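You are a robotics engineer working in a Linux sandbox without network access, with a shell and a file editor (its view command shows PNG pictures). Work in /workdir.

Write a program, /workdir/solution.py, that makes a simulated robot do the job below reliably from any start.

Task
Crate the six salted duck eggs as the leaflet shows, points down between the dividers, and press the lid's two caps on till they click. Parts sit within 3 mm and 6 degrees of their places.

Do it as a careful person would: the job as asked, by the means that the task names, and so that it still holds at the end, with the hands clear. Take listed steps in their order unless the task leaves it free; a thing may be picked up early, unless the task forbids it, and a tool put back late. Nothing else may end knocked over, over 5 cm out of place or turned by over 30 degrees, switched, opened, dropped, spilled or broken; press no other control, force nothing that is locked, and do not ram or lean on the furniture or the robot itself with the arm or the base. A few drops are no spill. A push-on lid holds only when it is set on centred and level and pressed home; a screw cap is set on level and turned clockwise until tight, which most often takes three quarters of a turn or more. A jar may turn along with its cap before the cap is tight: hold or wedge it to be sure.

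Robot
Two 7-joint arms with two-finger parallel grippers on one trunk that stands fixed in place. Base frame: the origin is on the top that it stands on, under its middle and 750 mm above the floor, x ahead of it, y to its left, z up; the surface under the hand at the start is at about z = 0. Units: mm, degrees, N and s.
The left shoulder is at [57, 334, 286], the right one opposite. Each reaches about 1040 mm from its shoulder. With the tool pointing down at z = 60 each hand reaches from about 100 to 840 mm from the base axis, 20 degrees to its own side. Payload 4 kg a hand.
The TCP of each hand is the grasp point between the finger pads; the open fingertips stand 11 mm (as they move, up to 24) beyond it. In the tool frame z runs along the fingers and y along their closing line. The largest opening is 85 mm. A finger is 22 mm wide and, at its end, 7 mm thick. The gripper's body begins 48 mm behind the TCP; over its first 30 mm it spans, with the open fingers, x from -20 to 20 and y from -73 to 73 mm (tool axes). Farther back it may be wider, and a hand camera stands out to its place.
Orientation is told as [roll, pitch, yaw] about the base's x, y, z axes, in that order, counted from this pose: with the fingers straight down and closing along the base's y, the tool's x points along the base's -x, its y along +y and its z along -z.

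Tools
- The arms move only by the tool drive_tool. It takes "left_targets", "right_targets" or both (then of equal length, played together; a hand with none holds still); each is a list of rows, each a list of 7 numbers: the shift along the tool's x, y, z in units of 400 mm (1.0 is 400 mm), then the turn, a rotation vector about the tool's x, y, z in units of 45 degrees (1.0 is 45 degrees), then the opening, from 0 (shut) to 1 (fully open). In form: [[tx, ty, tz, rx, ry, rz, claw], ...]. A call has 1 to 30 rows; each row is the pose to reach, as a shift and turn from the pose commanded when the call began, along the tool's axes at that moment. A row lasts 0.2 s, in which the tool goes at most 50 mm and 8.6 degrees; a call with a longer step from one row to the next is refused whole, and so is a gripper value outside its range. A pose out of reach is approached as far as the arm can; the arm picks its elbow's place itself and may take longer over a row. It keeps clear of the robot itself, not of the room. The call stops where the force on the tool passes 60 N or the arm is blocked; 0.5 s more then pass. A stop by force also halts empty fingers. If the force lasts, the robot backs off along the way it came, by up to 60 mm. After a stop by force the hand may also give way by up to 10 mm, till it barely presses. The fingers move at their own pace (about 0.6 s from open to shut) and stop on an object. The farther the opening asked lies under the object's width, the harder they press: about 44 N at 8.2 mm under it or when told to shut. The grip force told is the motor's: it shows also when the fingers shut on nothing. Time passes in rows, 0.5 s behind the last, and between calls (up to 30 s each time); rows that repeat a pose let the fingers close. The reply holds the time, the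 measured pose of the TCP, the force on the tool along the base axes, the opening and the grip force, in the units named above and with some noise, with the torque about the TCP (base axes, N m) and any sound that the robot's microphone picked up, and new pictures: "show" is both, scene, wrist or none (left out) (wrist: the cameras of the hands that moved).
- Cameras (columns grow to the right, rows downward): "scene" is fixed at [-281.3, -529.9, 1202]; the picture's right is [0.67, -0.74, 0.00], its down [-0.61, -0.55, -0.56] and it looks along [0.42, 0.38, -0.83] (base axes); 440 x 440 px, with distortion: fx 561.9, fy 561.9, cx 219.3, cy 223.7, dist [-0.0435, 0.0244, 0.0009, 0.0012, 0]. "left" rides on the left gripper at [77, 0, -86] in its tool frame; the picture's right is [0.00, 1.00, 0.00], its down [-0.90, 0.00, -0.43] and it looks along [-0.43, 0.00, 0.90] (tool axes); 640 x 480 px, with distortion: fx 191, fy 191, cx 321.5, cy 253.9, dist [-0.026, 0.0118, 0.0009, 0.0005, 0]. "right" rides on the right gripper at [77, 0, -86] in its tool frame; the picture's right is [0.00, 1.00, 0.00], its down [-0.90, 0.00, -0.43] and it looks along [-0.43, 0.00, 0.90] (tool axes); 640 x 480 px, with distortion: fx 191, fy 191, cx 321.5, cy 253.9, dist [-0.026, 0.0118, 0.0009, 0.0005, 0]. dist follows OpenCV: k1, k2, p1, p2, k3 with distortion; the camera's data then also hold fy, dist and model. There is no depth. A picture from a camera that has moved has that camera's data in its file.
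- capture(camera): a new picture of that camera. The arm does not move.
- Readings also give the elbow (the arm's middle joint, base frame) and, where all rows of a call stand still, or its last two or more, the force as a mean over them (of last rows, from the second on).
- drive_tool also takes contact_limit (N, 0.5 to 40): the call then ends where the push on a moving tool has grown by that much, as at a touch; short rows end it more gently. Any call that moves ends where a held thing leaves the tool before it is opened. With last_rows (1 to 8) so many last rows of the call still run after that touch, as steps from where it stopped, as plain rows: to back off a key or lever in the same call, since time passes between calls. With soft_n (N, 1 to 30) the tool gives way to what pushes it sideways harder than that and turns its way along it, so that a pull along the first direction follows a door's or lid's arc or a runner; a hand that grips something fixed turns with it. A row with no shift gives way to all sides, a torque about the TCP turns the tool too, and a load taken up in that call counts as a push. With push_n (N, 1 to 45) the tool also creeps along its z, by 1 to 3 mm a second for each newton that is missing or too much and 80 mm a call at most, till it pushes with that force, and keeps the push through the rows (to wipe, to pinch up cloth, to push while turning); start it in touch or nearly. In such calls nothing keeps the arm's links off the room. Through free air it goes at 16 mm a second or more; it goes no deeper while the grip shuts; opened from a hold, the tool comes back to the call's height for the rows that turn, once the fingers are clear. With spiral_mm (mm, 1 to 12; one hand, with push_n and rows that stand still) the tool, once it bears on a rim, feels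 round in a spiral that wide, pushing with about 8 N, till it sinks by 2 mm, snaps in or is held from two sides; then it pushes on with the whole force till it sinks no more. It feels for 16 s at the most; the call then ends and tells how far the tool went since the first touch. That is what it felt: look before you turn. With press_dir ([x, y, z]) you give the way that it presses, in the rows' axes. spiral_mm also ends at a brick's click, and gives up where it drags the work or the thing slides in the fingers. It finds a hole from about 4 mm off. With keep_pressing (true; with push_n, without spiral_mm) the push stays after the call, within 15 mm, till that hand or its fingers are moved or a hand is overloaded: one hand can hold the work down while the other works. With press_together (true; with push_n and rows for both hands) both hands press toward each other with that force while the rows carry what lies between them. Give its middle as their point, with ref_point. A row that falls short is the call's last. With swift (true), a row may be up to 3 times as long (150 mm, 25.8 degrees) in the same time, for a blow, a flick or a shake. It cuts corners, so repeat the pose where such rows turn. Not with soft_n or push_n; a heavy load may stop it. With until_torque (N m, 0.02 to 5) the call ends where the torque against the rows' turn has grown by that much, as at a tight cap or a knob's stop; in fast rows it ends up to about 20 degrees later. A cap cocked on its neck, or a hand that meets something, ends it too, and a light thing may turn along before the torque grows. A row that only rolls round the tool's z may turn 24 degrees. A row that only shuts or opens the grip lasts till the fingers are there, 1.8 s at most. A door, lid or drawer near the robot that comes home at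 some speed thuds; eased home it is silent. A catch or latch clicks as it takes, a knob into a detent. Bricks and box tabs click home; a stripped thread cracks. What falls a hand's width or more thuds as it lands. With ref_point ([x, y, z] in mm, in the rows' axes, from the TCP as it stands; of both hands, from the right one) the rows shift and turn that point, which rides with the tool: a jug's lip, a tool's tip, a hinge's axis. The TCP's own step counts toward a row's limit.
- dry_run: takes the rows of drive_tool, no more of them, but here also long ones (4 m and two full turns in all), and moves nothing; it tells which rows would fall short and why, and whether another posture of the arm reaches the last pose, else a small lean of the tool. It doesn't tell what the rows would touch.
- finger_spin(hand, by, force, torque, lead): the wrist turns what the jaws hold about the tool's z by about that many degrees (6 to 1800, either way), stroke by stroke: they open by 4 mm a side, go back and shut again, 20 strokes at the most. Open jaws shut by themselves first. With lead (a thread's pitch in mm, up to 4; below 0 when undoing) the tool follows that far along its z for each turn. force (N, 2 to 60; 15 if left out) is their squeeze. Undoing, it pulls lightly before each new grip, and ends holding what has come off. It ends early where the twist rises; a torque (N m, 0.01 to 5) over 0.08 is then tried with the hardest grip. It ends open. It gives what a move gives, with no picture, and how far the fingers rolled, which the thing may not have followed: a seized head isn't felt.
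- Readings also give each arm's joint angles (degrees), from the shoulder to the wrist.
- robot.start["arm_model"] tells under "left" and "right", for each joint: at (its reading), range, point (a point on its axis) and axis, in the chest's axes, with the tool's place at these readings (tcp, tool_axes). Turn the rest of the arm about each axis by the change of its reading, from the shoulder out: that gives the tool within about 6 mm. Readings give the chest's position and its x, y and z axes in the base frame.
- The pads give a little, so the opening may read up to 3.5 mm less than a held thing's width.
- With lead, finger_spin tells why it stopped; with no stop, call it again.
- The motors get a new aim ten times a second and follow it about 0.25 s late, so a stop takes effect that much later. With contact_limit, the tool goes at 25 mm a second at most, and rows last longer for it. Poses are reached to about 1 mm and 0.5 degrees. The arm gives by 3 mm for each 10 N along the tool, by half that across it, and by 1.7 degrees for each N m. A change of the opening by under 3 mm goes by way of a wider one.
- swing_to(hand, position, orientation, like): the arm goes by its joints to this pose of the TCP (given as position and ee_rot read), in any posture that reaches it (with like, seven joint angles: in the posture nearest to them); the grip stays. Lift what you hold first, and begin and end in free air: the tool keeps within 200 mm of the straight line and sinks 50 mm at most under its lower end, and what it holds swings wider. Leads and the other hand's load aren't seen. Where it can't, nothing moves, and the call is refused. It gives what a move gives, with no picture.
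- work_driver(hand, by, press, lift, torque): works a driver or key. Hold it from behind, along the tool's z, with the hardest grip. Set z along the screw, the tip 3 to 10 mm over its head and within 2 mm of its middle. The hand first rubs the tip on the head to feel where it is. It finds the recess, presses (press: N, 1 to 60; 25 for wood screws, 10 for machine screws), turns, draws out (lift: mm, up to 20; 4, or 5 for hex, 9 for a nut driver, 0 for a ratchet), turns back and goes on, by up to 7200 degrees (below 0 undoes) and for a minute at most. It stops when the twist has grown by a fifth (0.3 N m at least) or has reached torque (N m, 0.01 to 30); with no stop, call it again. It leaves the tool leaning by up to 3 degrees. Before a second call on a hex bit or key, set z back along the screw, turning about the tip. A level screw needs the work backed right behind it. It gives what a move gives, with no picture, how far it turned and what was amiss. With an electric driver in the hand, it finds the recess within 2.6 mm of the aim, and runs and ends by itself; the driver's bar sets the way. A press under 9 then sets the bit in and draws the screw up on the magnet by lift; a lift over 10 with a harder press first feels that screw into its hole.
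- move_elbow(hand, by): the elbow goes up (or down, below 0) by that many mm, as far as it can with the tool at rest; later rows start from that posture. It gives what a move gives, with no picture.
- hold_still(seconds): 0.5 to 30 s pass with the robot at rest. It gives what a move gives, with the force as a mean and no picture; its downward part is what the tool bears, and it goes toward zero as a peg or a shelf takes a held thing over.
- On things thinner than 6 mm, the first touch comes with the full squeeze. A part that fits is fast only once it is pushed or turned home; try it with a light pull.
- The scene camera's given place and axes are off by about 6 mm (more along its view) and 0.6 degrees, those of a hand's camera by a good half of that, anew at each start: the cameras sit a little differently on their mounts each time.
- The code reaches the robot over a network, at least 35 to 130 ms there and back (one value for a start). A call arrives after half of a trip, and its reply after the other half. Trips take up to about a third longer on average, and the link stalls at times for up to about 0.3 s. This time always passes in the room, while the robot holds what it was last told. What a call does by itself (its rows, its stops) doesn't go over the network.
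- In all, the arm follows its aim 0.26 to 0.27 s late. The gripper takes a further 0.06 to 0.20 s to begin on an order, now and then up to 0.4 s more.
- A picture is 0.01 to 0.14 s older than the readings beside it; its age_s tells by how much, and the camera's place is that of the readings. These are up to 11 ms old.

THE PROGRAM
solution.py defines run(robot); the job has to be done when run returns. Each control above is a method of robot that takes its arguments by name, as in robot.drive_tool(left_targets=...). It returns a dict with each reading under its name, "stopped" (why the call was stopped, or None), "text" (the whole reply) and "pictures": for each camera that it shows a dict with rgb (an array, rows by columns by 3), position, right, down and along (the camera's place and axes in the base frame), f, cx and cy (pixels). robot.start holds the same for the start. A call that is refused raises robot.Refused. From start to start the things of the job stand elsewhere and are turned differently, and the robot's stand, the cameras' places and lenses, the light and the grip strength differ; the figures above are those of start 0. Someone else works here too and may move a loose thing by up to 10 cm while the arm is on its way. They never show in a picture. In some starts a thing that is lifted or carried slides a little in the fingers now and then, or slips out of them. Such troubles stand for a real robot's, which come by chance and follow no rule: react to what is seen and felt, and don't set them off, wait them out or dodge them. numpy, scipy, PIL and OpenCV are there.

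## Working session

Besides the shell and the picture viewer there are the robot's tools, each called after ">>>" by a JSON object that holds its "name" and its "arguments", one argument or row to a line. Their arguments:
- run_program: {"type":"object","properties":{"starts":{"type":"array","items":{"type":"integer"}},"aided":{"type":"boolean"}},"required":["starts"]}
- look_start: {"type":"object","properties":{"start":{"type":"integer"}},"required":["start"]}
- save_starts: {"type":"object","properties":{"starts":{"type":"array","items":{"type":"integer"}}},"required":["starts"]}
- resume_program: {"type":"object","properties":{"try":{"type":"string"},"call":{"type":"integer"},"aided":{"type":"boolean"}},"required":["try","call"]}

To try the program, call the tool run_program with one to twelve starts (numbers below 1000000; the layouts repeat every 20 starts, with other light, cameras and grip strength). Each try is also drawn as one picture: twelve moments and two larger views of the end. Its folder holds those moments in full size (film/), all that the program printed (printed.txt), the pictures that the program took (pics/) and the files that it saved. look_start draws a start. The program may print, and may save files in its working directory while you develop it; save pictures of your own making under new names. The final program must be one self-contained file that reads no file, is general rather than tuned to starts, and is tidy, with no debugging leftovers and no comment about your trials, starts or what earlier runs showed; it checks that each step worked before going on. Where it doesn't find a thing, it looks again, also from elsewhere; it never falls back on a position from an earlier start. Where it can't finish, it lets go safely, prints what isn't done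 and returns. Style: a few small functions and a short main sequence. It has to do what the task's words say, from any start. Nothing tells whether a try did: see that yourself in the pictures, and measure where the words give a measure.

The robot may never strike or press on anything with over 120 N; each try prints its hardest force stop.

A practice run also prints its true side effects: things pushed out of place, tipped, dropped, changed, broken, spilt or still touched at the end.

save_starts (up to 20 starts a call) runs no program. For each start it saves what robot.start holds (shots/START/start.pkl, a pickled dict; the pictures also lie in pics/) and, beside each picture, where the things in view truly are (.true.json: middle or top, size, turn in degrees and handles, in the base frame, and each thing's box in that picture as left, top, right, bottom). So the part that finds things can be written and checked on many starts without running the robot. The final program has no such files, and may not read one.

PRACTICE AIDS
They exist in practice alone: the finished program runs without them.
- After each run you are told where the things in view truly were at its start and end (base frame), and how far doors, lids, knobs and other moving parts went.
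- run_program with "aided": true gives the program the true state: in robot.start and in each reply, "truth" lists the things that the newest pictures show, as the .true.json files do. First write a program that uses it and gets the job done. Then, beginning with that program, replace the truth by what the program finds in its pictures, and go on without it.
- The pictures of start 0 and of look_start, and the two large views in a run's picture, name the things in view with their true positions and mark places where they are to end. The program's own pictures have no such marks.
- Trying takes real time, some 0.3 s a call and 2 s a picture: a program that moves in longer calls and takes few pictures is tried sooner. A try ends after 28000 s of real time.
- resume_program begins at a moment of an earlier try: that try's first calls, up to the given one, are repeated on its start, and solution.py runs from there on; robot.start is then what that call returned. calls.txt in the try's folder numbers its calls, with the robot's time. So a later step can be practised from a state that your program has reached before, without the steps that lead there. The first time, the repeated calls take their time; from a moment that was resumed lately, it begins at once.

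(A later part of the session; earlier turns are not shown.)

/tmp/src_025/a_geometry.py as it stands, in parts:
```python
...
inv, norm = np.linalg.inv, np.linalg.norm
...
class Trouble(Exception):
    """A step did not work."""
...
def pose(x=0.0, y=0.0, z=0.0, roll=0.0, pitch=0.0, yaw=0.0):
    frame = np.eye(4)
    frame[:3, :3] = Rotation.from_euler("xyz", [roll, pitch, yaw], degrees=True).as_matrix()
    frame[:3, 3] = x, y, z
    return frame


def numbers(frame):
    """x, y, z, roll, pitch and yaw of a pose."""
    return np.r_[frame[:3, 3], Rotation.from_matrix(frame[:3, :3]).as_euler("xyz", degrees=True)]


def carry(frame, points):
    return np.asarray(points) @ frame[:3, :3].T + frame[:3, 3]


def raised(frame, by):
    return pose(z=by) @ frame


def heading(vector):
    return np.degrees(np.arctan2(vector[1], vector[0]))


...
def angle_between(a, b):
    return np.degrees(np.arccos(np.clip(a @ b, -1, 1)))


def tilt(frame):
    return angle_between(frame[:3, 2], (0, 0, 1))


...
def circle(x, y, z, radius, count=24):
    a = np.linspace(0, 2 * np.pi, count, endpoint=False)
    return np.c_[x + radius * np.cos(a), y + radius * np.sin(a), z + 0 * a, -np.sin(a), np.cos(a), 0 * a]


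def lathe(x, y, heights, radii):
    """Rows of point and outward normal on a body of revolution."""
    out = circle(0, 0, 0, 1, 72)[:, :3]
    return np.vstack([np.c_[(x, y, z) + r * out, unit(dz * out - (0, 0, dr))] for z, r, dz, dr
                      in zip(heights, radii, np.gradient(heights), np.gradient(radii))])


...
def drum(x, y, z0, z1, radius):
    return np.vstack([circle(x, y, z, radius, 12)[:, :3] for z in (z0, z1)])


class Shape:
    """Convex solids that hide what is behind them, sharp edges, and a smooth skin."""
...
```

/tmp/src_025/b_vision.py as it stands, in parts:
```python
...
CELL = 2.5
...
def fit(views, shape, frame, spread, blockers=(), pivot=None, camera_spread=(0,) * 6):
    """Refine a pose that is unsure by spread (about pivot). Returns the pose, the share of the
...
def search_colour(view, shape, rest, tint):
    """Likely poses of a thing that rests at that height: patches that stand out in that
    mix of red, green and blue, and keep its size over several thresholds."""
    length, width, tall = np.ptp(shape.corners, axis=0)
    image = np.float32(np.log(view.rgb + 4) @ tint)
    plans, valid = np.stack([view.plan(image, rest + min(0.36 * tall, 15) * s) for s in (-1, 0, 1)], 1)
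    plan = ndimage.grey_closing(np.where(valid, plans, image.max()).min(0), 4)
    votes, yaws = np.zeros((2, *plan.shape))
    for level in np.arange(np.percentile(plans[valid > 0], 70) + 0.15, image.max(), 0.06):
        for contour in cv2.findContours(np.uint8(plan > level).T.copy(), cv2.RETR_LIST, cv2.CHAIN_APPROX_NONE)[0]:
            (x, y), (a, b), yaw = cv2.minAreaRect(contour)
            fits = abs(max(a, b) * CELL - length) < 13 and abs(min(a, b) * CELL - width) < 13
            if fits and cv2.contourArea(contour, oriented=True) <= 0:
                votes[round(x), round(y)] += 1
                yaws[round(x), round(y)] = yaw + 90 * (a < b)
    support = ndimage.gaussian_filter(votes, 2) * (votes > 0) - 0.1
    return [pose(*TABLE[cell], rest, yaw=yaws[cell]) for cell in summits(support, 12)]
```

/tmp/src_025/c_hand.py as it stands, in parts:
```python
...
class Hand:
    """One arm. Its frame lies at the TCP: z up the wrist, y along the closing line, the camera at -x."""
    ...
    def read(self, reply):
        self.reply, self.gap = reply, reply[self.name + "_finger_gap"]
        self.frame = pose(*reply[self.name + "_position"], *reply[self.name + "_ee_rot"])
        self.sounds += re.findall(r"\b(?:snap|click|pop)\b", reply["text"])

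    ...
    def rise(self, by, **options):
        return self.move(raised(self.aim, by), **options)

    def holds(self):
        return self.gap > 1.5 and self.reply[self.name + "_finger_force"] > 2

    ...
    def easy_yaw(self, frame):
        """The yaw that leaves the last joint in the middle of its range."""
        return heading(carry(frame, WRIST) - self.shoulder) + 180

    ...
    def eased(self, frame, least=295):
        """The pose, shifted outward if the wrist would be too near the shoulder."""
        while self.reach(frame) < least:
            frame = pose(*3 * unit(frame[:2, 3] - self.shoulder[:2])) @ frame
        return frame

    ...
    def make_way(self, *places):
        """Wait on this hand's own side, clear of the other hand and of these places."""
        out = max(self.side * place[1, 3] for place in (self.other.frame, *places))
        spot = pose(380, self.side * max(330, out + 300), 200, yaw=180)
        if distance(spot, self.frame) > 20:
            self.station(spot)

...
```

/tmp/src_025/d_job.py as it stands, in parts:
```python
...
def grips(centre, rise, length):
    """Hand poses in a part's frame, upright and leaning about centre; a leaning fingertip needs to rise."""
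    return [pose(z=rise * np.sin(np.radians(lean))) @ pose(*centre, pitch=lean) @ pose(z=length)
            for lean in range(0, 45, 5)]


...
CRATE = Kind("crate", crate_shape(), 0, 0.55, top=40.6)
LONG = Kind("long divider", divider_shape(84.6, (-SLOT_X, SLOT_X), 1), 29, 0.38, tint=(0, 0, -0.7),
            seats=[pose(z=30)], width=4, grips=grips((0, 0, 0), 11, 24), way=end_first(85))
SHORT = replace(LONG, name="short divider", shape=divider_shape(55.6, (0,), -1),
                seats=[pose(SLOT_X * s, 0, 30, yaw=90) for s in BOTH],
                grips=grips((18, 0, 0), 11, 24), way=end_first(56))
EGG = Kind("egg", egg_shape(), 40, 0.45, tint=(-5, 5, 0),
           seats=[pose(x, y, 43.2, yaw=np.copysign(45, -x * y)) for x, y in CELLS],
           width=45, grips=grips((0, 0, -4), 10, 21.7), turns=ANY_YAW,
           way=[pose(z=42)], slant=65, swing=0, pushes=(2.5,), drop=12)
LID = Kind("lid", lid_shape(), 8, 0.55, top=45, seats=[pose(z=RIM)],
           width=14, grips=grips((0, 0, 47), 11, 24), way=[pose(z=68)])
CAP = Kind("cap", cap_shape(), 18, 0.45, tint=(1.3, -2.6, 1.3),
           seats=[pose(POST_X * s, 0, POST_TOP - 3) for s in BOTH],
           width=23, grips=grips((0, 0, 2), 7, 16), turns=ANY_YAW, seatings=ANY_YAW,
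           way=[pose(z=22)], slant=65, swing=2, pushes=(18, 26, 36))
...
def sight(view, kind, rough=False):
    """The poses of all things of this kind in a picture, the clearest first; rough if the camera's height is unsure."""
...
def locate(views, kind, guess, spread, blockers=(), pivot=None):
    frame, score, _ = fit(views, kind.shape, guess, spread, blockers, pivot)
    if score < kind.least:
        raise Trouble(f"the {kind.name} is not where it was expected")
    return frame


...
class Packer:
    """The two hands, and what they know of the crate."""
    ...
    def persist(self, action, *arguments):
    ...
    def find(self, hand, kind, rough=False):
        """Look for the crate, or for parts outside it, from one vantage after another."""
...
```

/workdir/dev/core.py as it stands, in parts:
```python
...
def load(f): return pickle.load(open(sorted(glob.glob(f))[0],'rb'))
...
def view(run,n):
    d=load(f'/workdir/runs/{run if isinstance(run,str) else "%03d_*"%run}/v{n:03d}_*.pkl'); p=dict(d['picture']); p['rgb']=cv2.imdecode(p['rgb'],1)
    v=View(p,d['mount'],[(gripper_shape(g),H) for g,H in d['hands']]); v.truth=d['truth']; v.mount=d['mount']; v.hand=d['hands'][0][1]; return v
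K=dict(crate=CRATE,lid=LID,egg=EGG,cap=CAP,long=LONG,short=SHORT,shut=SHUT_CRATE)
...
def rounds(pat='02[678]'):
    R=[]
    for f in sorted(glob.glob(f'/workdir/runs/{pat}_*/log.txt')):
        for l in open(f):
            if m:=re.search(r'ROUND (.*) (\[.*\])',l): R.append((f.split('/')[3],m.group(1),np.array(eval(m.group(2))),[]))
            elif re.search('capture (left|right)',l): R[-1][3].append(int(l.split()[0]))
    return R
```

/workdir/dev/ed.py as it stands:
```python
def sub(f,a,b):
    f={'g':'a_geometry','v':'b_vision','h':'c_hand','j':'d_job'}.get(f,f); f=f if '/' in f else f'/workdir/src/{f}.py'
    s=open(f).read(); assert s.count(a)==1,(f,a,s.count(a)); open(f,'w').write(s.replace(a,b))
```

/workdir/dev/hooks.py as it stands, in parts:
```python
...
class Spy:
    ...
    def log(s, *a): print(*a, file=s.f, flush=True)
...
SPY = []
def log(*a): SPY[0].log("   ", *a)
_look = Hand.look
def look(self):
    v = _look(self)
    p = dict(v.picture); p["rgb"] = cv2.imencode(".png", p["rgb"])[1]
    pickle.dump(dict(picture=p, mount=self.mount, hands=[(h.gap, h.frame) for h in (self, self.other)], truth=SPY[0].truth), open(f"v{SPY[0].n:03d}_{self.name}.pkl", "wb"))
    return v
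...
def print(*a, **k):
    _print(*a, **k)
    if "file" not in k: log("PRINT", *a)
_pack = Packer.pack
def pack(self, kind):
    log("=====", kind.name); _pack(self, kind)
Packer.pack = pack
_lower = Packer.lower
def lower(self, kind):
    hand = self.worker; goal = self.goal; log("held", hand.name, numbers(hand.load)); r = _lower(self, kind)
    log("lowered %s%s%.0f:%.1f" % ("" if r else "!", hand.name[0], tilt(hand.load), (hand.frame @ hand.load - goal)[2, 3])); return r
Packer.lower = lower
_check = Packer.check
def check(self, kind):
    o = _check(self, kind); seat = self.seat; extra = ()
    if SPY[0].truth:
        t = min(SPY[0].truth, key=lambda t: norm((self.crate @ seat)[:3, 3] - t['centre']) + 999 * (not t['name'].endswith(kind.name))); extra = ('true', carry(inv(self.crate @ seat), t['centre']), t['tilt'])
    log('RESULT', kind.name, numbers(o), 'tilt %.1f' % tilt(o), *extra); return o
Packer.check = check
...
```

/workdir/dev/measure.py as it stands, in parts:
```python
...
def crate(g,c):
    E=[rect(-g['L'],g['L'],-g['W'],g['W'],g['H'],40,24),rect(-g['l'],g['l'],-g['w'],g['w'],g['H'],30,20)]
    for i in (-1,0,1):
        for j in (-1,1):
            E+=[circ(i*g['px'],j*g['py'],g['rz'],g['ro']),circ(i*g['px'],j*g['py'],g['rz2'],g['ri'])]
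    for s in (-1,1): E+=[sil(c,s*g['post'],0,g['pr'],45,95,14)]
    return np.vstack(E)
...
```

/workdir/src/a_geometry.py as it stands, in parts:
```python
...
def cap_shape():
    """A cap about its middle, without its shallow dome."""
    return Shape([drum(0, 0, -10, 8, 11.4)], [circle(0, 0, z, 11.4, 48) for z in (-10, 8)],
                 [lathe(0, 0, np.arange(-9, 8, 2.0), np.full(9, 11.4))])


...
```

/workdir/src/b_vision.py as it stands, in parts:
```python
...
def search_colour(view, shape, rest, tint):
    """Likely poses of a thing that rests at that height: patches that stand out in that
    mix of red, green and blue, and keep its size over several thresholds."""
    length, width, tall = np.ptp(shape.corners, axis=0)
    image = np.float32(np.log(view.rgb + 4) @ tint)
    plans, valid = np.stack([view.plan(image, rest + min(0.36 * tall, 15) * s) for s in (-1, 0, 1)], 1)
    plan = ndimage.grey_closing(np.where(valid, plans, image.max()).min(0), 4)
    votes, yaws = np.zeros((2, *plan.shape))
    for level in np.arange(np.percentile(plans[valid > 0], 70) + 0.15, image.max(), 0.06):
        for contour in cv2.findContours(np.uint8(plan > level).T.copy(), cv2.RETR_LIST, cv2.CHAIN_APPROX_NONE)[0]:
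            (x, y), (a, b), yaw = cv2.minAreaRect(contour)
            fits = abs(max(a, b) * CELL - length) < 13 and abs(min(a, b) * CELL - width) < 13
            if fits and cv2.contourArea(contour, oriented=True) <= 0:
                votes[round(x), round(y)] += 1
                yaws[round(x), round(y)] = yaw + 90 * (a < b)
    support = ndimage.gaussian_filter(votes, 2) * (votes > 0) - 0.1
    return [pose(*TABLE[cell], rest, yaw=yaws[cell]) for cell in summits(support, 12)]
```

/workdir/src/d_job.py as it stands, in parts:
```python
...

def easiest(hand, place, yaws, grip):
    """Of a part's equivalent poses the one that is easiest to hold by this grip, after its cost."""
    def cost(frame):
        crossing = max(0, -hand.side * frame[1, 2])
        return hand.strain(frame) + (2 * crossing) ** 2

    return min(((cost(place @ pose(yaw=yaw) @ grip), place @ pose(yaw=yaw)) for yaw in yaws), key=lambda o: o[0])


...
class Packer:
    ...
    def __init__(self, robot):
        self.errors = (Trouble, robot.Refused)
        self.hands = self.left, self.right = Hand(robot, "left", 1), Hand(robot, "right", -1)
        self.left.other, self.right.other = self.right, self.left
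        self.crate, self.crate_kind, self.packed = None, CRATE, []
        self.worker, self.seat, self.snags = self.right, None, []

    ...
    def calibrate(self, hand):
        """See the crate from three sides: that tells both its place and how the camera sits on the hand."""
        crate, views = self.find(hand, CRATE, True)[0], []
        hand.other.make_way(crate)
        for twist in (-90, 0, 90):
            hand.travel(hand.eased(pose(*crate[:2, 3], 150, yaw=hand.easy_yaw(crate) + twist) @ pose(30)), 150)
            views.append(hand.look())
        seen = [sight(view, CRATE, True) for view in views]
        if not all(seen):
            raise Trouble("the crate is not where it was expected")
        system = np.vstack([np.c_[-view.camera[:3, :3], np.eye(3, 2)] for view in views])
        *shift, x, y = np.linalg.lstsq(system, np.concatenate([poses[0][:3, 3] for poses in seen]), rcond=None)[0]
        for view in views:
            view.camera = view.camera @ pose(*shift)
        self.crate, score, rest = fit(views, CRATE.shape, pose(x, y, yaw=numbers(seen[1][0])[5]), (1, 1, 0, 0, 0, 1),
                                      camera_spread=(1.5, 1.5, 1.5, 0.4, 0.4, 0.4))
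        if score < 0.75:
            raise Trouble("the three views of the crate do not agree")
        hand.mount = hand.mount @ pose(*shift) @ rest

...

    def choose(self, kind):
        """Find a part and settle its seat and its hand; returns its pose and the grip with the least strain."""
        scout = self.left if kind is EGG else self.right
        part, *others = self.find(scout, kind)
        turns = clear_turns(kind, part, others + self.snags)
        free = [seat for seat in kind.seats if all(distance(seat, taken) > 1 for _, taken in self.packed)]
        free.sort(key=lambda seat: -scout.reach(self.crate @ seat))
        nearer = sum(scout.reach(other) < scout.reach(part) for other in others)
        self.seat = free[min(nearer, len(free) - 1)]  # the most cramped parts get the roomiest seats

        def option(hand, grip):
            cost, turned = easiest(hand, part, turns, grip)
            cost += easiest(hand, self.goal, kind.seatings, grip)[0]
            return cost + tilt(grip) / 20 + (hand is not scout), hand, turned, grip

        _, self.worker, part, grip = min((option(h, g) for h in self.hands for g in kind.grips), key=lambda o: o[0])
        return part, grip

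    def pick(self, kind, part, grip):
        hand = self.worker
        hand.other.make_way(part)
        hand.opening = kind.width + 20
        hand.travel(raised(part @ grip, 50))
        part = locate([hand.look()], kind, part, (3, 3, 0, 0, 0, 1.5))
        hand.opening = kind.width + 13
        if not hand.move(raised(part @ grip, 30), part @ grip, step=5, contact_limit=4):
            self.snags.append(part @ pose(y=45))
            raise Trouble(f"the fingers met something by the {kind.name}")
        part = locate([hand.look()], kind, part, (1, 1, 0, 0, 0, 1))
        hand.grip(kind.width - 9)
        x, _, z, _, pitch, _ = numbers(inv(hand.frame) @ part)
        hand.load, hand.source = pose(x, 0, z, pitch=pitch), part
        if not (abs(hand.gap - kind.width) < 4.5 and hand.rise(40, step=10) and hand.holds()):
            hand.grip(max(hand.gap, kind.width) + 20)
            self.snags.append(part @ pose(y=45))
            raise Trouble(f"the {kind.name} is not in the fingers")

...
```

View /workdir/pics/a.png

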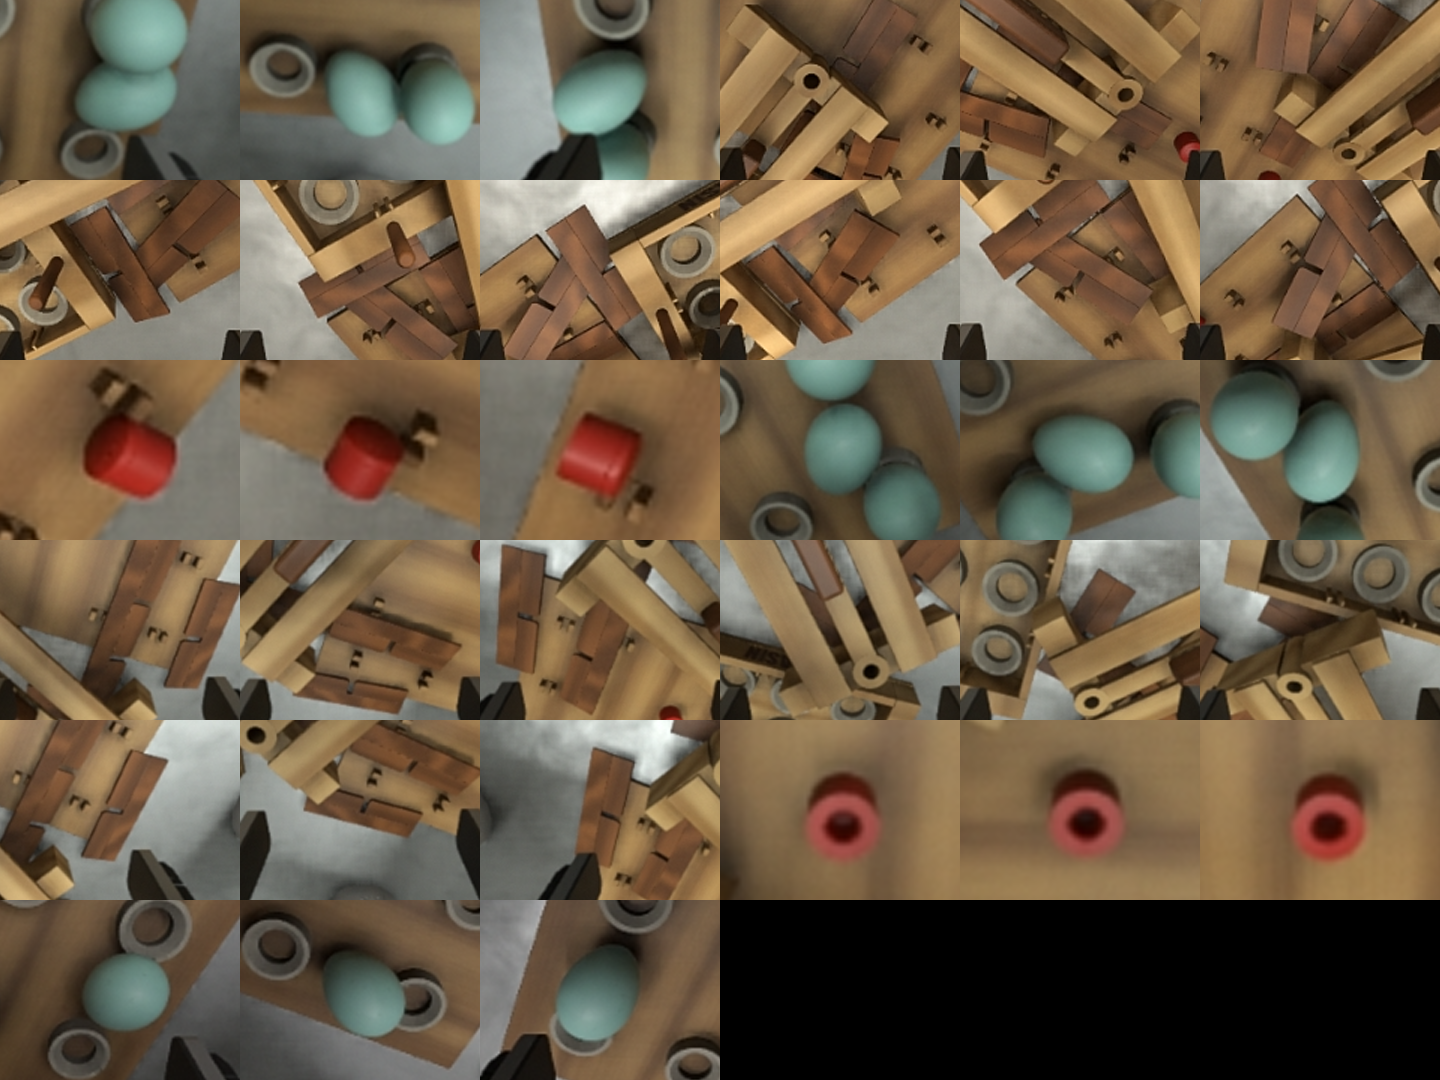

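```bash
cd /workdir && cat > /tmp/e.py <<'E'
exec(open('/workdir/dev/ed.py').read())
sub('g','''    return Shape([drum(0, 0, -10, 8, 11.4)], [circle(0, 0, z, 11.4, 48) for z in (-10, 8)],
                 [lathe(0, 0, np.arange(-9, 8, 2.0), np.full(9, 11.4))])''','''    edges = [circle(0, 0, z, radius, 48) for z, radius in ((8, 11.4), (-10, 11.4), (-10, 6))]
    return Shape([drum(0, 0, -10, 8, 11.4)], edges, [lathe(0, 0, np.arange(-9, 8, 2.0), np.full(9, 11.4))])''')
E
python3 /tmp/e.py; cat > dev/t10.py <<'E'
exec(open('/workdir/dev/core.py').read())
from multiprocessing import Pool
np.set_printoptions(precision=0)
def job(a):
    run,name,c,ns=a; vs=[view(run,n) for n in ns]; rng=np.random.default_rng(ns[0])
    kind=[k for k in (EGG,CAP,LONG,SHORT,LID) if name.endswith(k.name)][0]
    t=min(vs[0].truth,key=lambda t:norm(c-t['centre']))
    g=pose(*(c+rng.normal(size=3)*4)); t0=time.time()
    if kind in (EGG,CAP): starts=[g@pose(pitch=p,yaw=y) for p,y in [(0,0),(180,0)]+[(80,y) for y in range(0,360,45)]]
    elif kind is LID: starts=[g@pose(z=-35,yaw=t['yaw']+3)]
    else: starts=[g@pose(roll=r,yaw=y) for r in (-90,90) for y in range(0,180,20)]
    F=[]
    for s in starts:
        for _ in range(2): s,sc,_=fit(vs,kind.shape,s,(4,4,4,*[(15,15,0),(6,6,3)][kind not in (EGG,CAP)]) if kind not in(LONG,SHORT) else (4,4,4,12,6,5))
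        F.append((sc,s))
    F.sort(key=lambda f:-f[0]); b=F[0][1]
    o=[f for f in F if angle_between(f[1][:3,2],b[:3,2])>40]
    return f"{run} {kind.name} {c} tilt {t['tilt']} | err {(b@pose(z=35*(kind is LID)))[:3,3]-c} tilt {tilt(b):.0f} score {F[0][0]:.2f} n {sum(angle_between(f[1][:3,2],b[:3,2])<8 for f in F)} other {o and '%.2f %.0f'%(o[0][0],tilt(o[0][1]))} {time.time()-t0:.0f}s"
with Pool(2) as p:
    for s in p.map(job,rounds()): print(s)
E
OMP_NUM_THREADS=1 python3 dev/t10.py
```

```text
026_start0 egg [214. 330.  30.] tilt 76 | err [-1. -1.  0.] tilt 94 score 0.60 n 2 other 0.50 94 1s
026_start0 egg [341. 335.  31.] tilt 91 | err [-0. -0.  0.] tilt 95 score 0.85 n 3 other 0.54 33 1s
026_start0 egg [359. 184.  22.] tilt 76 | err [ 1. -1.  0.] tilt 70 score 0.65 n 2 other 0.46 176 1s
026_start0 egg [297. 180.  22.] tilt 76 | err [ 0. -0.  1.] tilt 76 score 0.55 n 2 other 0.48 162 1s
026_start0 long divider [ 289. -196.   10.] tilt 90 | err [-0.  1.  3.] tilt 89 score 0.30 n 2 other 0.26 92 3s
026_start0 short divider [228. -85.   8.] tilt 71 | err [ 0. -1. -0.] tilt 109 score 0.49 n 2 other 0.48 74 2s
026_start0 short divider [ 229. -136.   20.] tilt 93 | err [-0. -0.  1.] tilt 97 score 0.47 n 3 other 0.40 89 2s
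026_start0 lid [ 340. -115.   62.] tilt 9 | err [-0. -1.  0.] tilt 9 score 0.76 n 1 other [] 0s
026_start0 cap [ 189. -261.   19.] tilt 90 | err [ 1. -0.  1.] tilt 90 score 0.68 n 1 other 0.52 91 1s
027_start12 egg [298. 231.  30.] tilt 76 | err [ 0.  0. -0.] tilt 74 score 0.83 n 1 other 0.54 108 1s
027_start12 egg [389.  80.  22.] tilt 76 | err [-0. -0. -0.] tilt 76 score 0.71 n 2 other 0.54 107 1s
027_start12 long divider [ 275. -256.   17.] tilt 111 | err [ 1. -1.  1.] tilt 109 score 0.37 n 1 other 0.33 70 3s
027_start12 short divider [ 284. -149.    2.] tilt 90 | err [-1.  2. -9.] tilt 102 score 0.31 n 1 other 0.28 76 2s
027_start12 short divider [ 201. -267.    8.] tilt 102 | err [ 1. -1.  0.] tilt 103 score 0.63 n 3 other 0.53 78 2s
027_start12 lid [ 360. -207.   60.] tilt 8 | err [-0. -0.  0.] tilt 8 score 0.70 n 1 other [] 0s
027_start12 cap [ 370. -327.   18.] tilt 180 | err [ 1. -1.  0.] tilt 180 score 0.70 n 1 other 0.70 0 1s
028_start5 egg [231. 408.  33.] tilt 48 | err [-2. -2. -1.] tilt 21 score 0.61 n 1 other 0.55 172 1s
028_start5 egg [499. 348.  39.] tilt 64 | err [-0.  0.  0.] tilt 64 score 0.71 n 3 other 0.53 177 1s
028_start5 egg [283. 147.  38.] tilt 56 | err [0. 0. 0.] tilt 57 score 0.74 n 1 other 0.62 103 1s
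028_start5 egg [274. 283.  23.] tilt 91 | err [-0.  0. -1.] tilt 92 score 0.78 n 3 other 0.59 37 1s
028_start5 egg [381. 322.  31.] tilt 91 | err [ 0.  0. -0.] tilt 92 score 0.83 n 3 other 0.56 150 1s
028_start5 egg [192. 241.  22.] tilt 91 | err [-3. -1.  5.] tilt 80 score 0.51 n 2 other 0.51 99 1s
```

```bash
cd /workdir && cat > /tmp/e.py <<'E'
exec(open('/workdir/dev/ed.py').read())
sub('v','''        for contour in cv2.findContours''','''        if length < 2 * width:  # round things may touch each other
            depth = ndimage.distance_transform_edt(plan > level) * CELL
            votes += (depth == ndimage.maximum_filter(depth, 7)) & (abs(2 * depth - width) < 0.3 * width)
        for contour in cv2.findContours''')
E
python3 /tmp/e.py; cat > dev/t11.py <<'E'
exec(open('/workdir/dev/core.py').read())
from multiprocessing import Pool
np.set_printoptions(precision=0)
J=[]
for s in (0,12,5):
    ns=[int(f.split('/v')[-1][:3]) for f in sorted(glob.glob(f'/workdir/runs/024_start{s}/v*.pkl'))[-8:]]
    T=[(m.group(1),np.array(eval(m.group(2))),int(m.group(3))) for l in open(f'/workdir/runs/024_start{s}/log.txt') if (m:=re.search(r'END (.*) (\[.*\]) (\d+)',l))]
    J+=[(f'024_start{s}',n,'egg',T) for n in ns[:2]]+[(f'024_start{s}',n,k,T) for n in ns[4:6] for k in ('cap','lid')]
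J+=[('025_start49',n,'egg',[('egg',np.array([266,360,40]),0),('egg',np.array([292,320,31]),91)]) for n in (275,277)]
def job(a):
    run,n,k,T=a; v=view(run,n); t0=time.time(); o=f'{run} {n} {k}'
    for F in sight(v,K[k]),sight(v,replace(K[k],least=.25),True):
        o+=' | '
        for f in F:
            t=min((t for t in T if t[0].endswith(k)),key=lambda t:norm(t[1][:2]-f[:2,3])); e=norm(t[1]-f[:3,3]-(0,0,35*(k=='lid')))
            o+=f' {t[2]}deg:{e:.0f}'
    return o+f'  of {[t[2] for t in T if t[0].endswith(k)]} {time.time()-t0:.0f}s'
with Pool(2) as p:
    for s in p.map(job,J): print(s)
E
OMP_NUM_THREADS=1 python3 dev/t11.py; python3 - <<'E'
exec(open('/workdir/dev/core.py').read())
run,name,c,ns=[r for r in rounds() if r[2][0]==370][0]; vs=[view(run,n) for n in ns]
for r in (4.5,5,5.5,6,6.5):
    S=Shape([drum(0, 0, -10, 8, 11.4)], [circle(0, 0, z, radius, 48) for z, radius in ((8, 11.4), (-10, 11.4), (-10, r))], [lathe(0, 0, np.arange(-9, 8, 2.0), np.full(9, 11.4))])
    print(r,[round(fit(vs,S,pose(*c,pitch=p),(2,2,2,3,3,0))[1],2) for p in (180,0)])
E
```

```text
4.5 [np.float64(0.69), np.float64(0.7)]
5 [np.float64(0.75), np.float64(0.7)]
5.5 [np.float64(0.75), np.float64(0.7)]
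6 [np.float64(0.7), np.float64(0.7)]
6.5 [np.float64(0.63), np.float64(0.7)]multiprocessing.pool.RemoteTraceback: 
"""
Traceback (most recent call last):
  File "/workdir/dev/t11.py", line 11, in job
    run,n,k,T=a; v=view(run,n); t0=time.time(); o=f'{run} {n} {k}'
                   ~~~~^^^^^^^
  File "<string>", line 22, in view
  File "<string>", line 3, in load
IndexError: list index out of range
"""

The above exception was the direct cause of the following exception:

Traceback (most recent call last):
  File "/workdir/dev/t11.py", line 19, in <module>
    for s in p.map(job,J): print(s)
             ~~~~~^^^^^^^
IndexError: list index out of range
```

```bash
cd /workdir && sed -i 's/(-10, 6))\]/(-10, 5.3))]/' src/a_geometry.py; ls runs/025_start49 | grep v2[78] | tr '\n' ' '; sed -i 's/for n in (275,277)/for n in (285,287,289,291,293)/' dev/t11.py; OMP_NUM_THREADS=1 python3 dev/t11.py
```

```text
v270_left.pkl v271_right.pkl v274_left.pkl v277_left.pkl v279_left.pkl v281_left.pkl v283_left.pkl v285_left.pkl v287_left.pkl v289_left.pkl 024_start0 160 egg |  2deg:1 |  2deg:24 76deg:3 2deg:1 76deg:17 76deg:18 91deg:5 91deg:20 76deg:5 76deg:23  of [76, 2, 91, 76, 76, 76] 2s
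024_start0 162 egg |  2deg:0 76deg:24 |  2deg:6 76deg:10 76deg:31 91deg:7 76deg:11 76deg:3 76deg:26 91deg:23  of [76, 2, 91, 76, 76, 76] 2s
024_start0 169 cap |  |   of [90, 0] 1s
024_start0 169 lid |  |  9deg:10 9deg:24 9deg:48 9deg:42  of [9] 2s
024_start0 171 cap |  |   of [90, 0] 1s
024_start0 171 lid |  |  9deg:10 9deg:24 9deg:32 9deg:49 9deg:29 9deg:34  of [9] 2s
024_start12 136 egg |  0deg:1 0deg:0 3deg:0 0deg:1 |  0deg:1 0deg:3 3deg:1 0deg:1 76deg:5 76deg:7 76deg:30 76deg:22  of [3, 0, 76, 76, 0, 0] 2s
024_start12 138 egg |  |  0deg:3 0deg:2 3deg:3 76deg:28 76deg:22 0deg:161  of [3, 0, 76, 76, 0, 0] 2s
024_start12 145 cap |  |   of [180, 0] 1s
024_start12 145 lid |  |  8deg:6 8deg:16 8deg:37 8deg:65 8deg:36  of [8] 2s
024_start12 147 cap |  |   of [180, 0] 1s
024_start12 147 lid |  |  8deg:2 8deg:25 8deg:28 8deg:28 8deg:30 8deg:36  of [8] 2s
024_start5 167 egg |  |  91deg:33 91deg:5 91deg:6 48deg:22 56deg:13 48deg:10 91deg:28 91deg:233 56deg:9 91deg:19 91deg:12 48deg:199  of [48, 64, 56, 91, 91, 91] 2s
024_start5 169 egg |  64deg:4 |  64deg:4 64deg:224 91deg:10 91deg:37 56deg:7 91deg:20  of [48, 64, 56, 91, 91, 91] 1s
024_start5 176 cap |  |  0deg:380 0deg:379 0deg:377  of [0, 0] 1s
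024_start5 176 lid |  |  22deg:27 22deg:28 22deg:42 22deg:41 22deg:48 22deg:60 22deg:113  of [22] 1s
024_start5 178 cap |  |  0deg:185  of [0, 0] 1s
024_start5 178 lid |  |  22deg:35 22deg:35 22deg:140 22deg:54  of [22] 2s
025_start49 285 egg |  0deg:1 |  0deg:1 91deg:375 91deg:344 91deg:431 91deg:10 91deg:402  of [0, 91] 1s
025_start49 287 egg |  91deg:12 |  91deg:13 91deg:368  of [0, 91] 2s
025_start49 289 egg |  91deg:324 91deg:402 0deg:1 91deg:349 91deg:379 |  91deg:325 0deg:3 91deg:353 91deg:405 91deg:382 91deg:22 91deg:4  of [0, 91] 2s
025_start49 291 egg |  0deg:1 |  0deg:2 91deg:6 91deg:21  of [0, 91] 1s
025_start49 293 egg |  0deg:0 |  0deg:1 91deg:377 91deg:7 0deg:209 91deg:347  of [0, 91] 2s
```

```bash
cd /workdir && python3 - <<'E'
exec(open('/workdir/dev/core.py').read())
for run,n in (('024_start0',169),('024_start12',145),('024_start5',176)):
    v=view(run,n); G=search_colour(v,CAP.shape,CAP.rest,CAP.tint)
    print([(g[:2,3].tolist(),round(float(fit([v],CAP.shape,g,(3,3,0,0,0,2))[1]),2)) for g in G])
E
```

```text
[([60.0, -562.5], 0.03), ([60.0, -560.0], 0.04), ([60.0, -557.5], 0.04), ([60.0, -555.0], 0.04), ([60.0, -552.5], 0.03), ([60.0, -550.0], 0.05), ([60.0, -547.5], 0.05), ([60.0, -545.0], 0.04), ([60.0, -542.5], 0.03), ([60.0, -540.0], 0.02), ([60.0, -537.5], 0.03), ([60.0, -535.0], 0.03)]
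[([97.5, -600.0], 0.16), ([100.0, -600.0], 0.15), ([102.5, -600.0], 0.13), ([105.0, -600.0], 0.11), ([107.5, -600.0], 0.08), ([110.0, -600.0], 0.09), ([112.5, -600.0], 0.09), ([115.0, -600.0], 0.09), ([117.5, -600.0], 0.09), ([120.0, -600.0], 0.08), ([122.5, -600.0], 0.08), ([125.0, -600.0], 0.08)]
[([97.5, -600.0], 0.12), ([100.0, -600.0], 0.23), ([102.5, -600.0], 0.24), ([105.0, -600.0], 0.25), ([107.5, -600.0], 0.25), ([110.0, -600.0], 0.26), ([112.5, -600.0], 0.24), ([115.0, -600.0], 0.25), ([117.5, -600.0], 0.25), ([120.0, -600.0], 0.25), ([122.5, -600.0], 0.31), ([125.0, -600.0], 0.3)]
```

```bash
cd /workdir && cp /tmp/src_025/b_vision.py src/ && cat > /tmp/e.py <<'E'
exec(open('/workdir/dev/ed.py').read())
sub('v','''        for contour in cv2.findContours(np.uint8(plan > level).T.copy(), cv2.RETR_LIST, cv2.CHAIN_APPROX_NONE)[0]:
''','''        cores = ndimage.distance_transform_edt(plan > level) * CELL > paring
        for contour in cv2.findContours(np.uint8(cores).T.copy(), cv2.RETR_LIST, cv2.CHAIN_APPROX_NONE)[0]:
''')
sub('v','''            fits = abs(max(a, b) * CELL - length) < 13 and abs(min(a, b) * CELL - width) < 13
''','''            fits = np.allclose(np.sort((a, b)) * CELL + 2 * paring, (width, length), atol=13)
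''')
sub('v','''    image = np.float32(np.log''','''    paring = 0.35 * (width - 4)  # this parts round things that touch
    image = np.float32(np.log''')
E
python3 /tmp/e.py; OMP_NUM_THREADS=1 python3 dev/t11.py | grep -v lid; cat > dev/t12.py <<'E'
"""sight on the first vantage views of aided runs, against the truth"""
exec(open('/workdir/dev/core.py').read())
from multiprocessing import Pool
new=search_colour; exec(open('/tmp/src_025/b_vision.py').read()); old=search_colour
J=[]
for f in sorted(glob.glob(f'/workdir/runs/{sys.argv[1]}_*/log.txt')):
    k=None; seen=set()
    for l in open(f):
        if '=====' in l: k=l.split()[1]; k=k if k in('egg','cap') and k not in seen else None; seen.add(k)
        if k and ' capture ' in l: J.append((f.split('/')[3],int(l.split()[0]),k)); k=None
def job(a):
    global search_colour
    run,n,k=a; v=view(run,n); T=[t['centre'] for t in v.truth if t['name'].endswith(k)]; o=[k=='egg',len(T)]
    for search_colour in (old,new):
        E=[min(norm(f[:3,3]-t) for t in T) for f in sight(v,K[k])]; o+=[sum(e<4 for e in E),sum(e>=4 for e in E)]
    return o
with Pool(2) as p: o=np.array(p.map(job,J))
print(o[o[:,0]==1].sum(0),o[o[:,0]==0].sum(0))
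E
OMP_NUM_THREADS=1 python3 dev/t12.py '02[0235]'
```

```text
024_start0 160 egg |  2deg:1 |  2deg:24 76deg:3 2deg:1 76deg:18 76deg:13 91deg:5 91deg:20 76deg:5 76deg:24  of [76, 2, 91, 76, 76, 76] 2s
024_start0 162 egg |  2deg:0 76deg:19 |  2deg:23 2deg:0 76deg:11 76deg:14 76deg:31 91deg:9 76deg:3 76deg:26  of [76, 2, 91, 76, 76, 76] 1s
024_start0 169 cap |  0deg:1 90deg:3 |  0deg:8 90deg:15  of [90, 0] 1s
024_start0 171 cap |  0deg:1 |  0deg:2  of [90, 0] 0s
024_start12 136 egg |  3deg:0 0deg:1 |  3deg:0 0deg:1 76deg:3 76deg:5 76deg:31 76deg:23  of [3, 0, 76, 76, 0, 0] 1s
024_start12 138 egg |  0deg:1 0deg:1 3deg:0 76deg:20 |  0deg:1 0deg:1 76deg:6 3deg:1 76deg:17 76deg:29  of [3, 0, 76, 76, 0, 0] 1s
024_start12 145 cap |  0deg:0 180deg:1 |  180deg:1 0deg:8  of [180, 0] 1s
024_start12 147 cap |  0deg:1 180deg:1 |  0deg:2 180deg:1  of [180, 0] 1s
024_start5 167 egg |  |  91deg:6 91deg:5 91deg:34 56deg:13 91deg:28 48deg:9 91deg:20 91deg:13  of [48, 64, 56, 91, 91, 91] 2s
024_start5 169 egg |  64deg:4 |  64deg:10 91deg:10 91deg:9 91deg:28 56deg:10  of [48, 64, 56, 91, 91, 91] 1s
024_start5 176 cap |  0deg:1 0deg:1 |  0deg:3 0deg:9  of [0, 0] 1s
024_start5 178 cap |  0deg:1 |  0deg:10  of [0, 0] 0s
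025_start49 285 egg |  0deg:1 |  0deg:1 91deg:432 91deg:7  of [0, 91] 1s
025_start49 287 egg |  |  91deg:9  of [0, 91] 1s
025_start49 289 egg |  0deg:1 91deg:14 |  0deg:9 91deg:409 91deg:327 91deg:356 91deg:385 91deg:7 91deg:24  of [0, 91] 2s
025_start49 291 egg |  0deg:1 |  0deg:2 91deg:5 91deg:22  of [0, 91] 1s
025_start49 293 egg |  0deg:0 |  0deg:1 91deg:7 91deg:20 91deg:351  of [0, 91] 1s
[ 27 162 134   0 144   0] [ 0 50 50  0 50  0]
```

```bash
cd /workdir && cat > /tmp/e.py <<'E'
exec(open('/workdir/dev/ed.py').read())
sub('h','''    def look(self):
''','''    def look_round(self, place, beyond):
        """Pictures of a place from three sides, with the fingers that far beyond it."""
        self.other.make_way(place)
        views, self.opening = [], 85
        for twist in (-90, 0, 90):
            self.travel(self.eased(pose(*place[:2, 3], 150, yaw=self.easy_yaw(place) + twist) @ pose(beyond)), 150)
            views.append(self.look())
        return views

    def look(self):
''')
sub('j','''        crate, views = self.find(hand, CRATE, True)[0], []
        hand.other.make_way(crate)
        for twist in (-90, 0, 90):
            hand.travel(hand.eased(pose(*crate[:2, 3], 150, yaw=hand.easy_yaw(crate) + twist) @ pose(30)), 150)
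            views.append(hand.look())
''','''        views = hand.look_round(self.find(hand, CRATE, True)[0], 30)
''')
sub('j','''def easiest(''','''def fit_fallen(views, kind, guess):
    """The pose of a part that lies near guess, any way up, after its score."""
    def settle(frame):
        for spread in np.outer((6, 4, 3, 2, 1), (1, 1, 1, 3, 3, 1)):
            frame, score, _ = fit(views, kind.shape, frame, spread)
        return score, frame

    ways = [pose(), pose(roll=180), *(pose(pitch=80, yaw=yaw) for yaw in range(0, 360, 45))]
    return max((settle(guess @ way) for way in ways), key=lambda o: o[0])


def easiest(''')
sub('j','''self.worker, self.seat, self.snags = self.right, None, []''','''self.worker, self.seat, self.snags, self.nests = self.right, None, [], {}''')
sub('j','''        part = locate([hand.look()], kind, part, (3, 3, 0, 0, 0, 1.5))''','''        part = locate([hand.look()], kind, part, (3, 3, 0, 0, 0, 1.5), pivot=pose(*part[:3, 3]))''')
sub('j','''        part = locate([hand.look()], kind, part, (1, 1, 0, 0, 0, 1))
''','''        part = locate([hand.look()], kind, part, (1, 1, 0, 0, 0, 1), pivot=pose(*part[:3, 3]))
        self.nests.setdefault(kind, part)
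''')
sub('j','''        x, _, z, _, pitch, _ = numbers(inv(hand.frame) @ part)
        hand.load, hand.source = pose(x, 0, z, pitch=pitch), part
''','''        hand.load, hand.source = inv(grip), part
        hand.load[:3, 3] = carry(inv(hand.frame), part[:3, 3]) * (1, 0, 1)
''')
sub('j','''    def pack(self, kind):
        self.persist(self.insert, kind)
''','''    def put_back(self):
        hand = self.worker
        if hand.holds():
            hand.other.make_way(hand.source)
            hand.travel(raised(hand.source @ inv(hand.load), 20), 190)
            hand.rise(-23, step=2, contact_limit=3)
            hand.grip(hand.gap + 10)

    def restore(self, kind):
        """Take a fallen part back to where its kind was laid out, more upright by up to 65 degrees.
        Tells whether there was one."""
        hand = self.worker = self.scout(kind)
        for guess in self.find(hand, replace(kind, least=0.25), True)[:4]:
            score, part = fit_fallen(hand.look_round(guess, -25), kind, guess)
            part = max((part @ pose(yaw=turn) for turn in kind.turns), key=lambda frame: frame[2, 0])
            lean = max(0, heading(part[2, 2::-2]) - 20)
            grip = pose(pitch=lean) @ raised(kind.grips[0], 3)
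            if score > 0.5 and tilt(part @ grip) < 35 and (tilt(part) > 12 or abs(part[2, 3] - kind.rest) > 3):
                self.pick(kind, part, grip)
                rest = pose(z=-12, pitch=min(0, 45 - lean)) @ pose(z=12)
                hand.source = easiest(hand, self.nests[kind], kind.turns, rest @ grip)[1] @ rest
                return True
        return False

    def recover(self, kind):
        for _ in range(5):
            self.persist(self.put_back)
            if not self.persist(self.restore, kind):
                return
        raise Trouble(f"the {kind.name} could not be set upright")

    def pack(self, kind):
        try:
            self.persist(self.insert, kind)
        except self.errors:
            self.recover(kind)
            self.persist(self.insert, kind)
''')
sub('j','''        hand = self.worker
        if hand.holds():
            hand.other.make_way(hand.source)
            hand.travel(raised(hand.source @ inv(hand.load), 30), 190)
            hand.rise(-33, step=2, contact_limit=3)
            hand.grip(hand.gap + 10)
        hand.other.make_way()
        hand.make_way()
''','''        self.put_back()
        self.worker.other.make_way()
        self.worker.make_way()
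''')
sub('j','''        scout = self.left if kind is EGG else self.right
''','''        scout = self.scout(kind)
''')
sub('j','''    def choose(self, kind):''','''    def scout(self, kind):
        return self.left if kind is EGG else self.right

    def choose(self, kind):''')
E
python3 /tmp/e.py; cat > dev/x_slip.py <<'E'

# deliberate slips
SLIPS = {"egg": [2, 5], "cap": [1], "lid": []}
_travel, COUNT = Hand.travel, {}
_pick = Packer.pick
ARM = []
def pick(self, kind, part, grip):
    _pick(self, kind, part, grip); COUNT[kind.name] = COUNT.get(kind.name, 0) + 1
    if COUNT[kind.name] in SLIPS.get(kind.name, []): ARM.append((self.worker, kind))
Packer.pick = pick
def travel(hand, *a):
    if not (ARM and ARM[0][0] is hand): return _travel(hand, *a)
    kind = ARM.pop()[1]; robot = hand.robot; rng = np.random.default_rng()
    class R:
        def drive_tool(s, **kw):
            rows = kw[hand.name + "_targets"]; k = int(rng.integers(2, max(3, min(7, len(rows) - 2)))); rows = rows[:k + 3]
            for r in rows[k:]: r[6] = (kind.width + 12) / 85
            hand.read(robot.drive_tool(**{hand.name + "_targets": rows})); hand.robot = robot; hand.aim = hand.frame; hand.opening = kind.width + 12
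            raise Trouble("%s dropped at row %d" % (kind.name, k))
    hand.robot = R(); _travel(hand, *a)
Hand.travel = travel
_ff = fit_fallen
def fit_fallen(views, kind, guess):
    s, f = _ff(views, kind, guess); t = min(SPY[0].truth, key=lambda t: norm(f[:3, 3] - t["centre"]) + 999 * (not t["name"].endswith(kind.name)))
    log("PRINT fallen", kind.name, f[:3, 3], "%.0f score %.2f" % (tilt(f), s), "true", t["centre"], t["tilt"]); return s, f
E
dev/B dev/x_slip.py
```

```text
(no output)
```

>>> {"name": "run_program", "arguments": {
  "starts": [41,49,46],
  "aided": true
}}

```text
start 41: the program ran to its end; ended at 214 s after 144 calls; force stops 0; side effects: none; picture: runs/029_start41/film.png
truly, at the start (base frame, mm): egg crate middle [296.0, 2.0, 51.0], turned -76.0 degrees; salted duck egg middle [277.0, 339.0, 40.0], turned -93.0 degrees; salted duck egg middle [273.0, 239.0, 40.0], turned -93.0 degrees; salted duck egg middle [362.0, 335.0, 40.0], turned -93.0 degrees; salted duck egg middle [357.0, 235.0, 40.0], turned -93.0 degrees; salted duck egg middle [447.0, 331.0, 40.0], turned -93.0 degrees; salted duck egg middle [442.0, 231.0, 40.0], turned -93.0 degrees; long divider middle [287.0, -266.0, 29.0], turned -90.0 degrees; short divider middle [232.0, -239.0, 29.0], turned 0.0 degrees; short divider middle [231.0, -371.0, 29.0], turned 0.0 degrees; slatted lid middle [431.0, -307.0, 43.0], turned -90.0 degrees; post cap middle [281.0, -391.0, 18.0], turned -90.0 degrees; post cap middle [325.0, -416.0, 18.0], turned -90.0 degrees; crate parts board middle [361.0, -306.0, 15.0], turned -90.0 degrees; egg crate leaflet middle [650.0, 22.0, 133.0], turned -90.0 degrees; egg board middle [375.0, 285.0, 15.0], turned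 -93.0 degrees
truly, at the end (base frame, mm): egg crate middle [296.0, 2.0, 51.0], turned -76.0 degrees; salted duck egg middle [273.0, 239.0, 40.0], turned -93.0 degrees; salted duck egg middle [362.0, 335.0, 40.0], turned -93.0 degrees; salted duck egg middle [357.0, 235.0, 40.0], turned -93.0 degrees; salted duck egg middle [447.0, 331.0, 40.0], turned -93.0 degrees; salted duck egg middle [442.0, 231.0, 40.0], turned -93.0 degrees; long divider middle [287.0, -266.0, 29.0], turned -90.0 degrees; short divider middle [232.0, -239.0, 29.0], turned 0.0 degrees; short divider middle [231.0, -371.0, 29.0], turned 0.0 degrees; slatted lid middle [431.0, -307.0, 43.0], turned -90.0 degrees; post cap middle [281.0, -391.0, 18.0], turned -90.0 degrees; post cap middle [325.0, -416.0, 18.0], turned -90.0 degrees; crate parts board middle [361.0, -306.0, 15.0], turned -90.0 degrees; egg board middle [375.0, 285.0, 15.0], turned -93.0 degrees; egg crate leaflet middle [650.0, 22.0, 133.0], turned -90.0 degrees
Trying again: no long divider is to be seen
Trying again: no long divider is to be seen
Trying again: no long divider is to be seen
Trying again: no long divider is to be seen
Trying again: no long divider is to be seen
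Trying again: no long divider is to be seen
Trying again: no long divider is to be seen
Trying again: no long divider is to be seen
Trying again: no long divider is to be seen
Trying again: no long divider is to be seen
Stopped: no long divider is to be seen. Not done: long divider, short divider, short divider, egg, egg, egg, egg, egg, egg, lid, cap, cap

start 49: the program ran to its end; ended at 222 s after 145 calls; force stops 0; side effects: none; picture: runs/029_start49/film.png
truly, at the start (base frame, mm): egg crate middle [281.0, -11.0, 51.0], turned -67.0 degrees; salted duck egg middle [267.0, 359.0, 40.0], turned -90.0 degrees; salted duck egg middle [266.0, 259.0, 40.0], turned -90.0 degrees; salted duck egg middle [352.0, 359.0, 40.0], turned -90.0 degrees; salted duck egg middle [351.0, 259.0, 40.0], turned -90.0 degrees; salted duck egg middle [437.0, 358.0, 40.0], turned -90.0 degrees; salted duck egg middle [436.0, 258.0, 40.0], turned -90.0 degrees; long divider middle [277.0, -262.0, 29.0], turned -91.0 degrees; short divider middle [223.0, -235.0, 29.0], turned -1.0 degrees; short divider middle [220.0, -366.0, 29.0], turned -1.0 degrees; slatted lid middle [421.0, -305.0, 43.0], turned -91.0 degrees; post cap middle [269.0, -387.0, 18.0], turned -91.0 degrees; post cap middle [308.0, -427.0, 18.0], turned -88.0 degrees; crate parts board middle [351.0, -303.0, 15.0], turned -91.0 degrees; egg crate leaflet middle [633.0, 31.0, 133.0], turned -89.0 degrees; egg board middle [367.0, 309.0, 15.0], turned -90.0 degrees
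truly, at the end (base frame, mm): egg crate middle [281.0, -11.0, 51.0], turned -67.0 degrees; salted duck egg middle [267.0, 359.0, 40.0], turned -90.0 degrees; salted duck egg middle [266.0, 259.0, 40.0], turned -90.0 degrees; salted duck egg middle [352.0, 359.0, 40.0], turned -90.0 degrees; salted duck egg middle [351.0, 259.0, 40.0], turned -90.0 degrees; salted duck egg middle [437.0, 358.0, 40.0], turned -90.0 degrees; salted duck egg middle [436.0, 258.0, 40.0], turned -90.0 degrees; long divider middle [277.0, -262.0, 29.0], turned -91.0 degrees; short divider middle [223.0, -235.0, 29.0], turned -1.0 degrees; short divider middle [220.0, -366.0, 29.0], turned -1.0 degrees; slatted lid middle [421.0, -305.0, 43.0], turned -91.0 degrees; post cap middle [269.0, -387.0, 18.0], turned -91.0 degrees; post cap middle [308.0, -427.0, 18.0], turned -88.0 degrees; egg board middle [367.0, 309.0, 15.0], turned -90.0 degrees; crate parts board middle [351.0, -303.0, 15.0], turned -91.0 degrees; egg crate leaflet middle [633.0, 31.0, 133.0], turned -89.0 degrees
Trying again: no long divider is to be seen
Trying again: no long divider is to be seen
Trying again: no long divider is to be seen
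Trying again: no long divider is to be seen
Trying again: no long divider is to be seen
Trying again: no long divider is to be seen
Trying again: no long divider is to be seen
Trying again: no long divider is to be seen
Trying again: no long divider is to be seen
Trying again: no long divider is to be seen
Stopped: no long divider is to be seen. Not done: long divider, short divider, short divider, egg, egg, egg, egg, egg, egg, lid, cap, cap

start 46: the program ran to its end; ended at 221 s after 145 calls; force stops 0; side effects: none; picture: runs/029_start46/film.png
truly, at the start (base frame, mm): egg crate middle [294.0, 33.0, 51.0], turned -98.0 degrees; salted duck egg middle [219.0, 358.0, 40.0], turned -92.0 degrees; salted duck egg middle [216.0, 258.0, 40.0], turned -92.0 degrees; salted duck egg middle [304.0, 355.0, 40.0], turned -92.0 degrees; salted duck egg middle [301.0, 255.0, 40.0], turned -92.0 degrees; salted duck egg middle [389.0, 352.0, 40.0], turned -92.0 degrees; salted duck egg middle [386.0, 252.0, 40.0], turned -92.0 degrees; long divider middle [221.0, -272.0, 29.0], turned -87.0 degrees; short divider middle [165.0, -249.0, 29.0], turned 3.0 degrees; short divider middle [171.0, -381.0, 29.0], turned 3.0 degrees; slatted lid middle [368.0, -305.0, 43.0], turned -87.0 degrees; post cap middle [222.0, -397.0, 18.0], turned -87.0 degrees; post cap middle [268.0, -420.0, 18.0], turned -87.0 degrees; egg crate leaflet middle [596.0, 9.0, 133.0], turned -90.0 degrees; egg board middle [318.0, 304.0, 15.0], turned -92.0 degrees; crate parts board middle [298.0, -308.0, 15.0], turned -87.0 degrees
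truly, at the end (base frame, mm): egg crate middle [294.0, 33.0, 51.0], turned -98.0 degrees; salted duck egg middle [219.0, 358.0, 40.0], turned -92.0 degrees; salted duck egg middle [216.0, 258.0, 40.0], turned -92.0 degrees; salted duck egg middle [304.0, 355.0, 40.0], turned -92.0 degrees; salted duck egg middle [301.0, 255.0, 40.0], turned -92.0 degrees; salted duck egg middle [389.0, 352.0, 40.0], turned -92.0 degrees; salted duck egg middle [386.0, 252.0, 40.0], turned -92.0 degrees; long divider middle [221.0, -272.0, 29.0], turned -87.0 degrees; short divider middle [165.0, -249.0, 29.0], turned 3.0 degrees; short divider middle [171.0, -381.0, 29.0], turned 3.0 degrees; slatted lid middle [368.0, -305.0, 43.0], turned -87.0 degrees; post cap middle [222.0, -397.0, 18.0], turned -87.0 degrees; post cap middle [268.0, -420.0, 18.0], turned -87.0 degrees; egg board middle [318.0, 304.0, 15.0], turned -92.0 degrees; crate parts board middle [298.0, -308.0, 15.0], turned -87.0 degrees; egg crate leaflet middle [596.0, 9.0, 133.0], turned -90.0 degrees
Trying again: no long divider is to be seen
Trying again: no long divider is to be seen
Trying again: no long divider is to be seen
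Trying again: no long divider is to be seen
Trying again: no long divider is to be seen
Trying again: no long divider is to be seen
Trying again: no long divider is to be seen
Trying again: no long divider is to be seen
Trying again: no long divider is to be seen
Trying again: no long divider is to be seen
Stopped: no long divider is to be seen. Not done: long divider, short divider, short divider, egg, egg, egg, egg, egg, egg, lid, cap, cap
```

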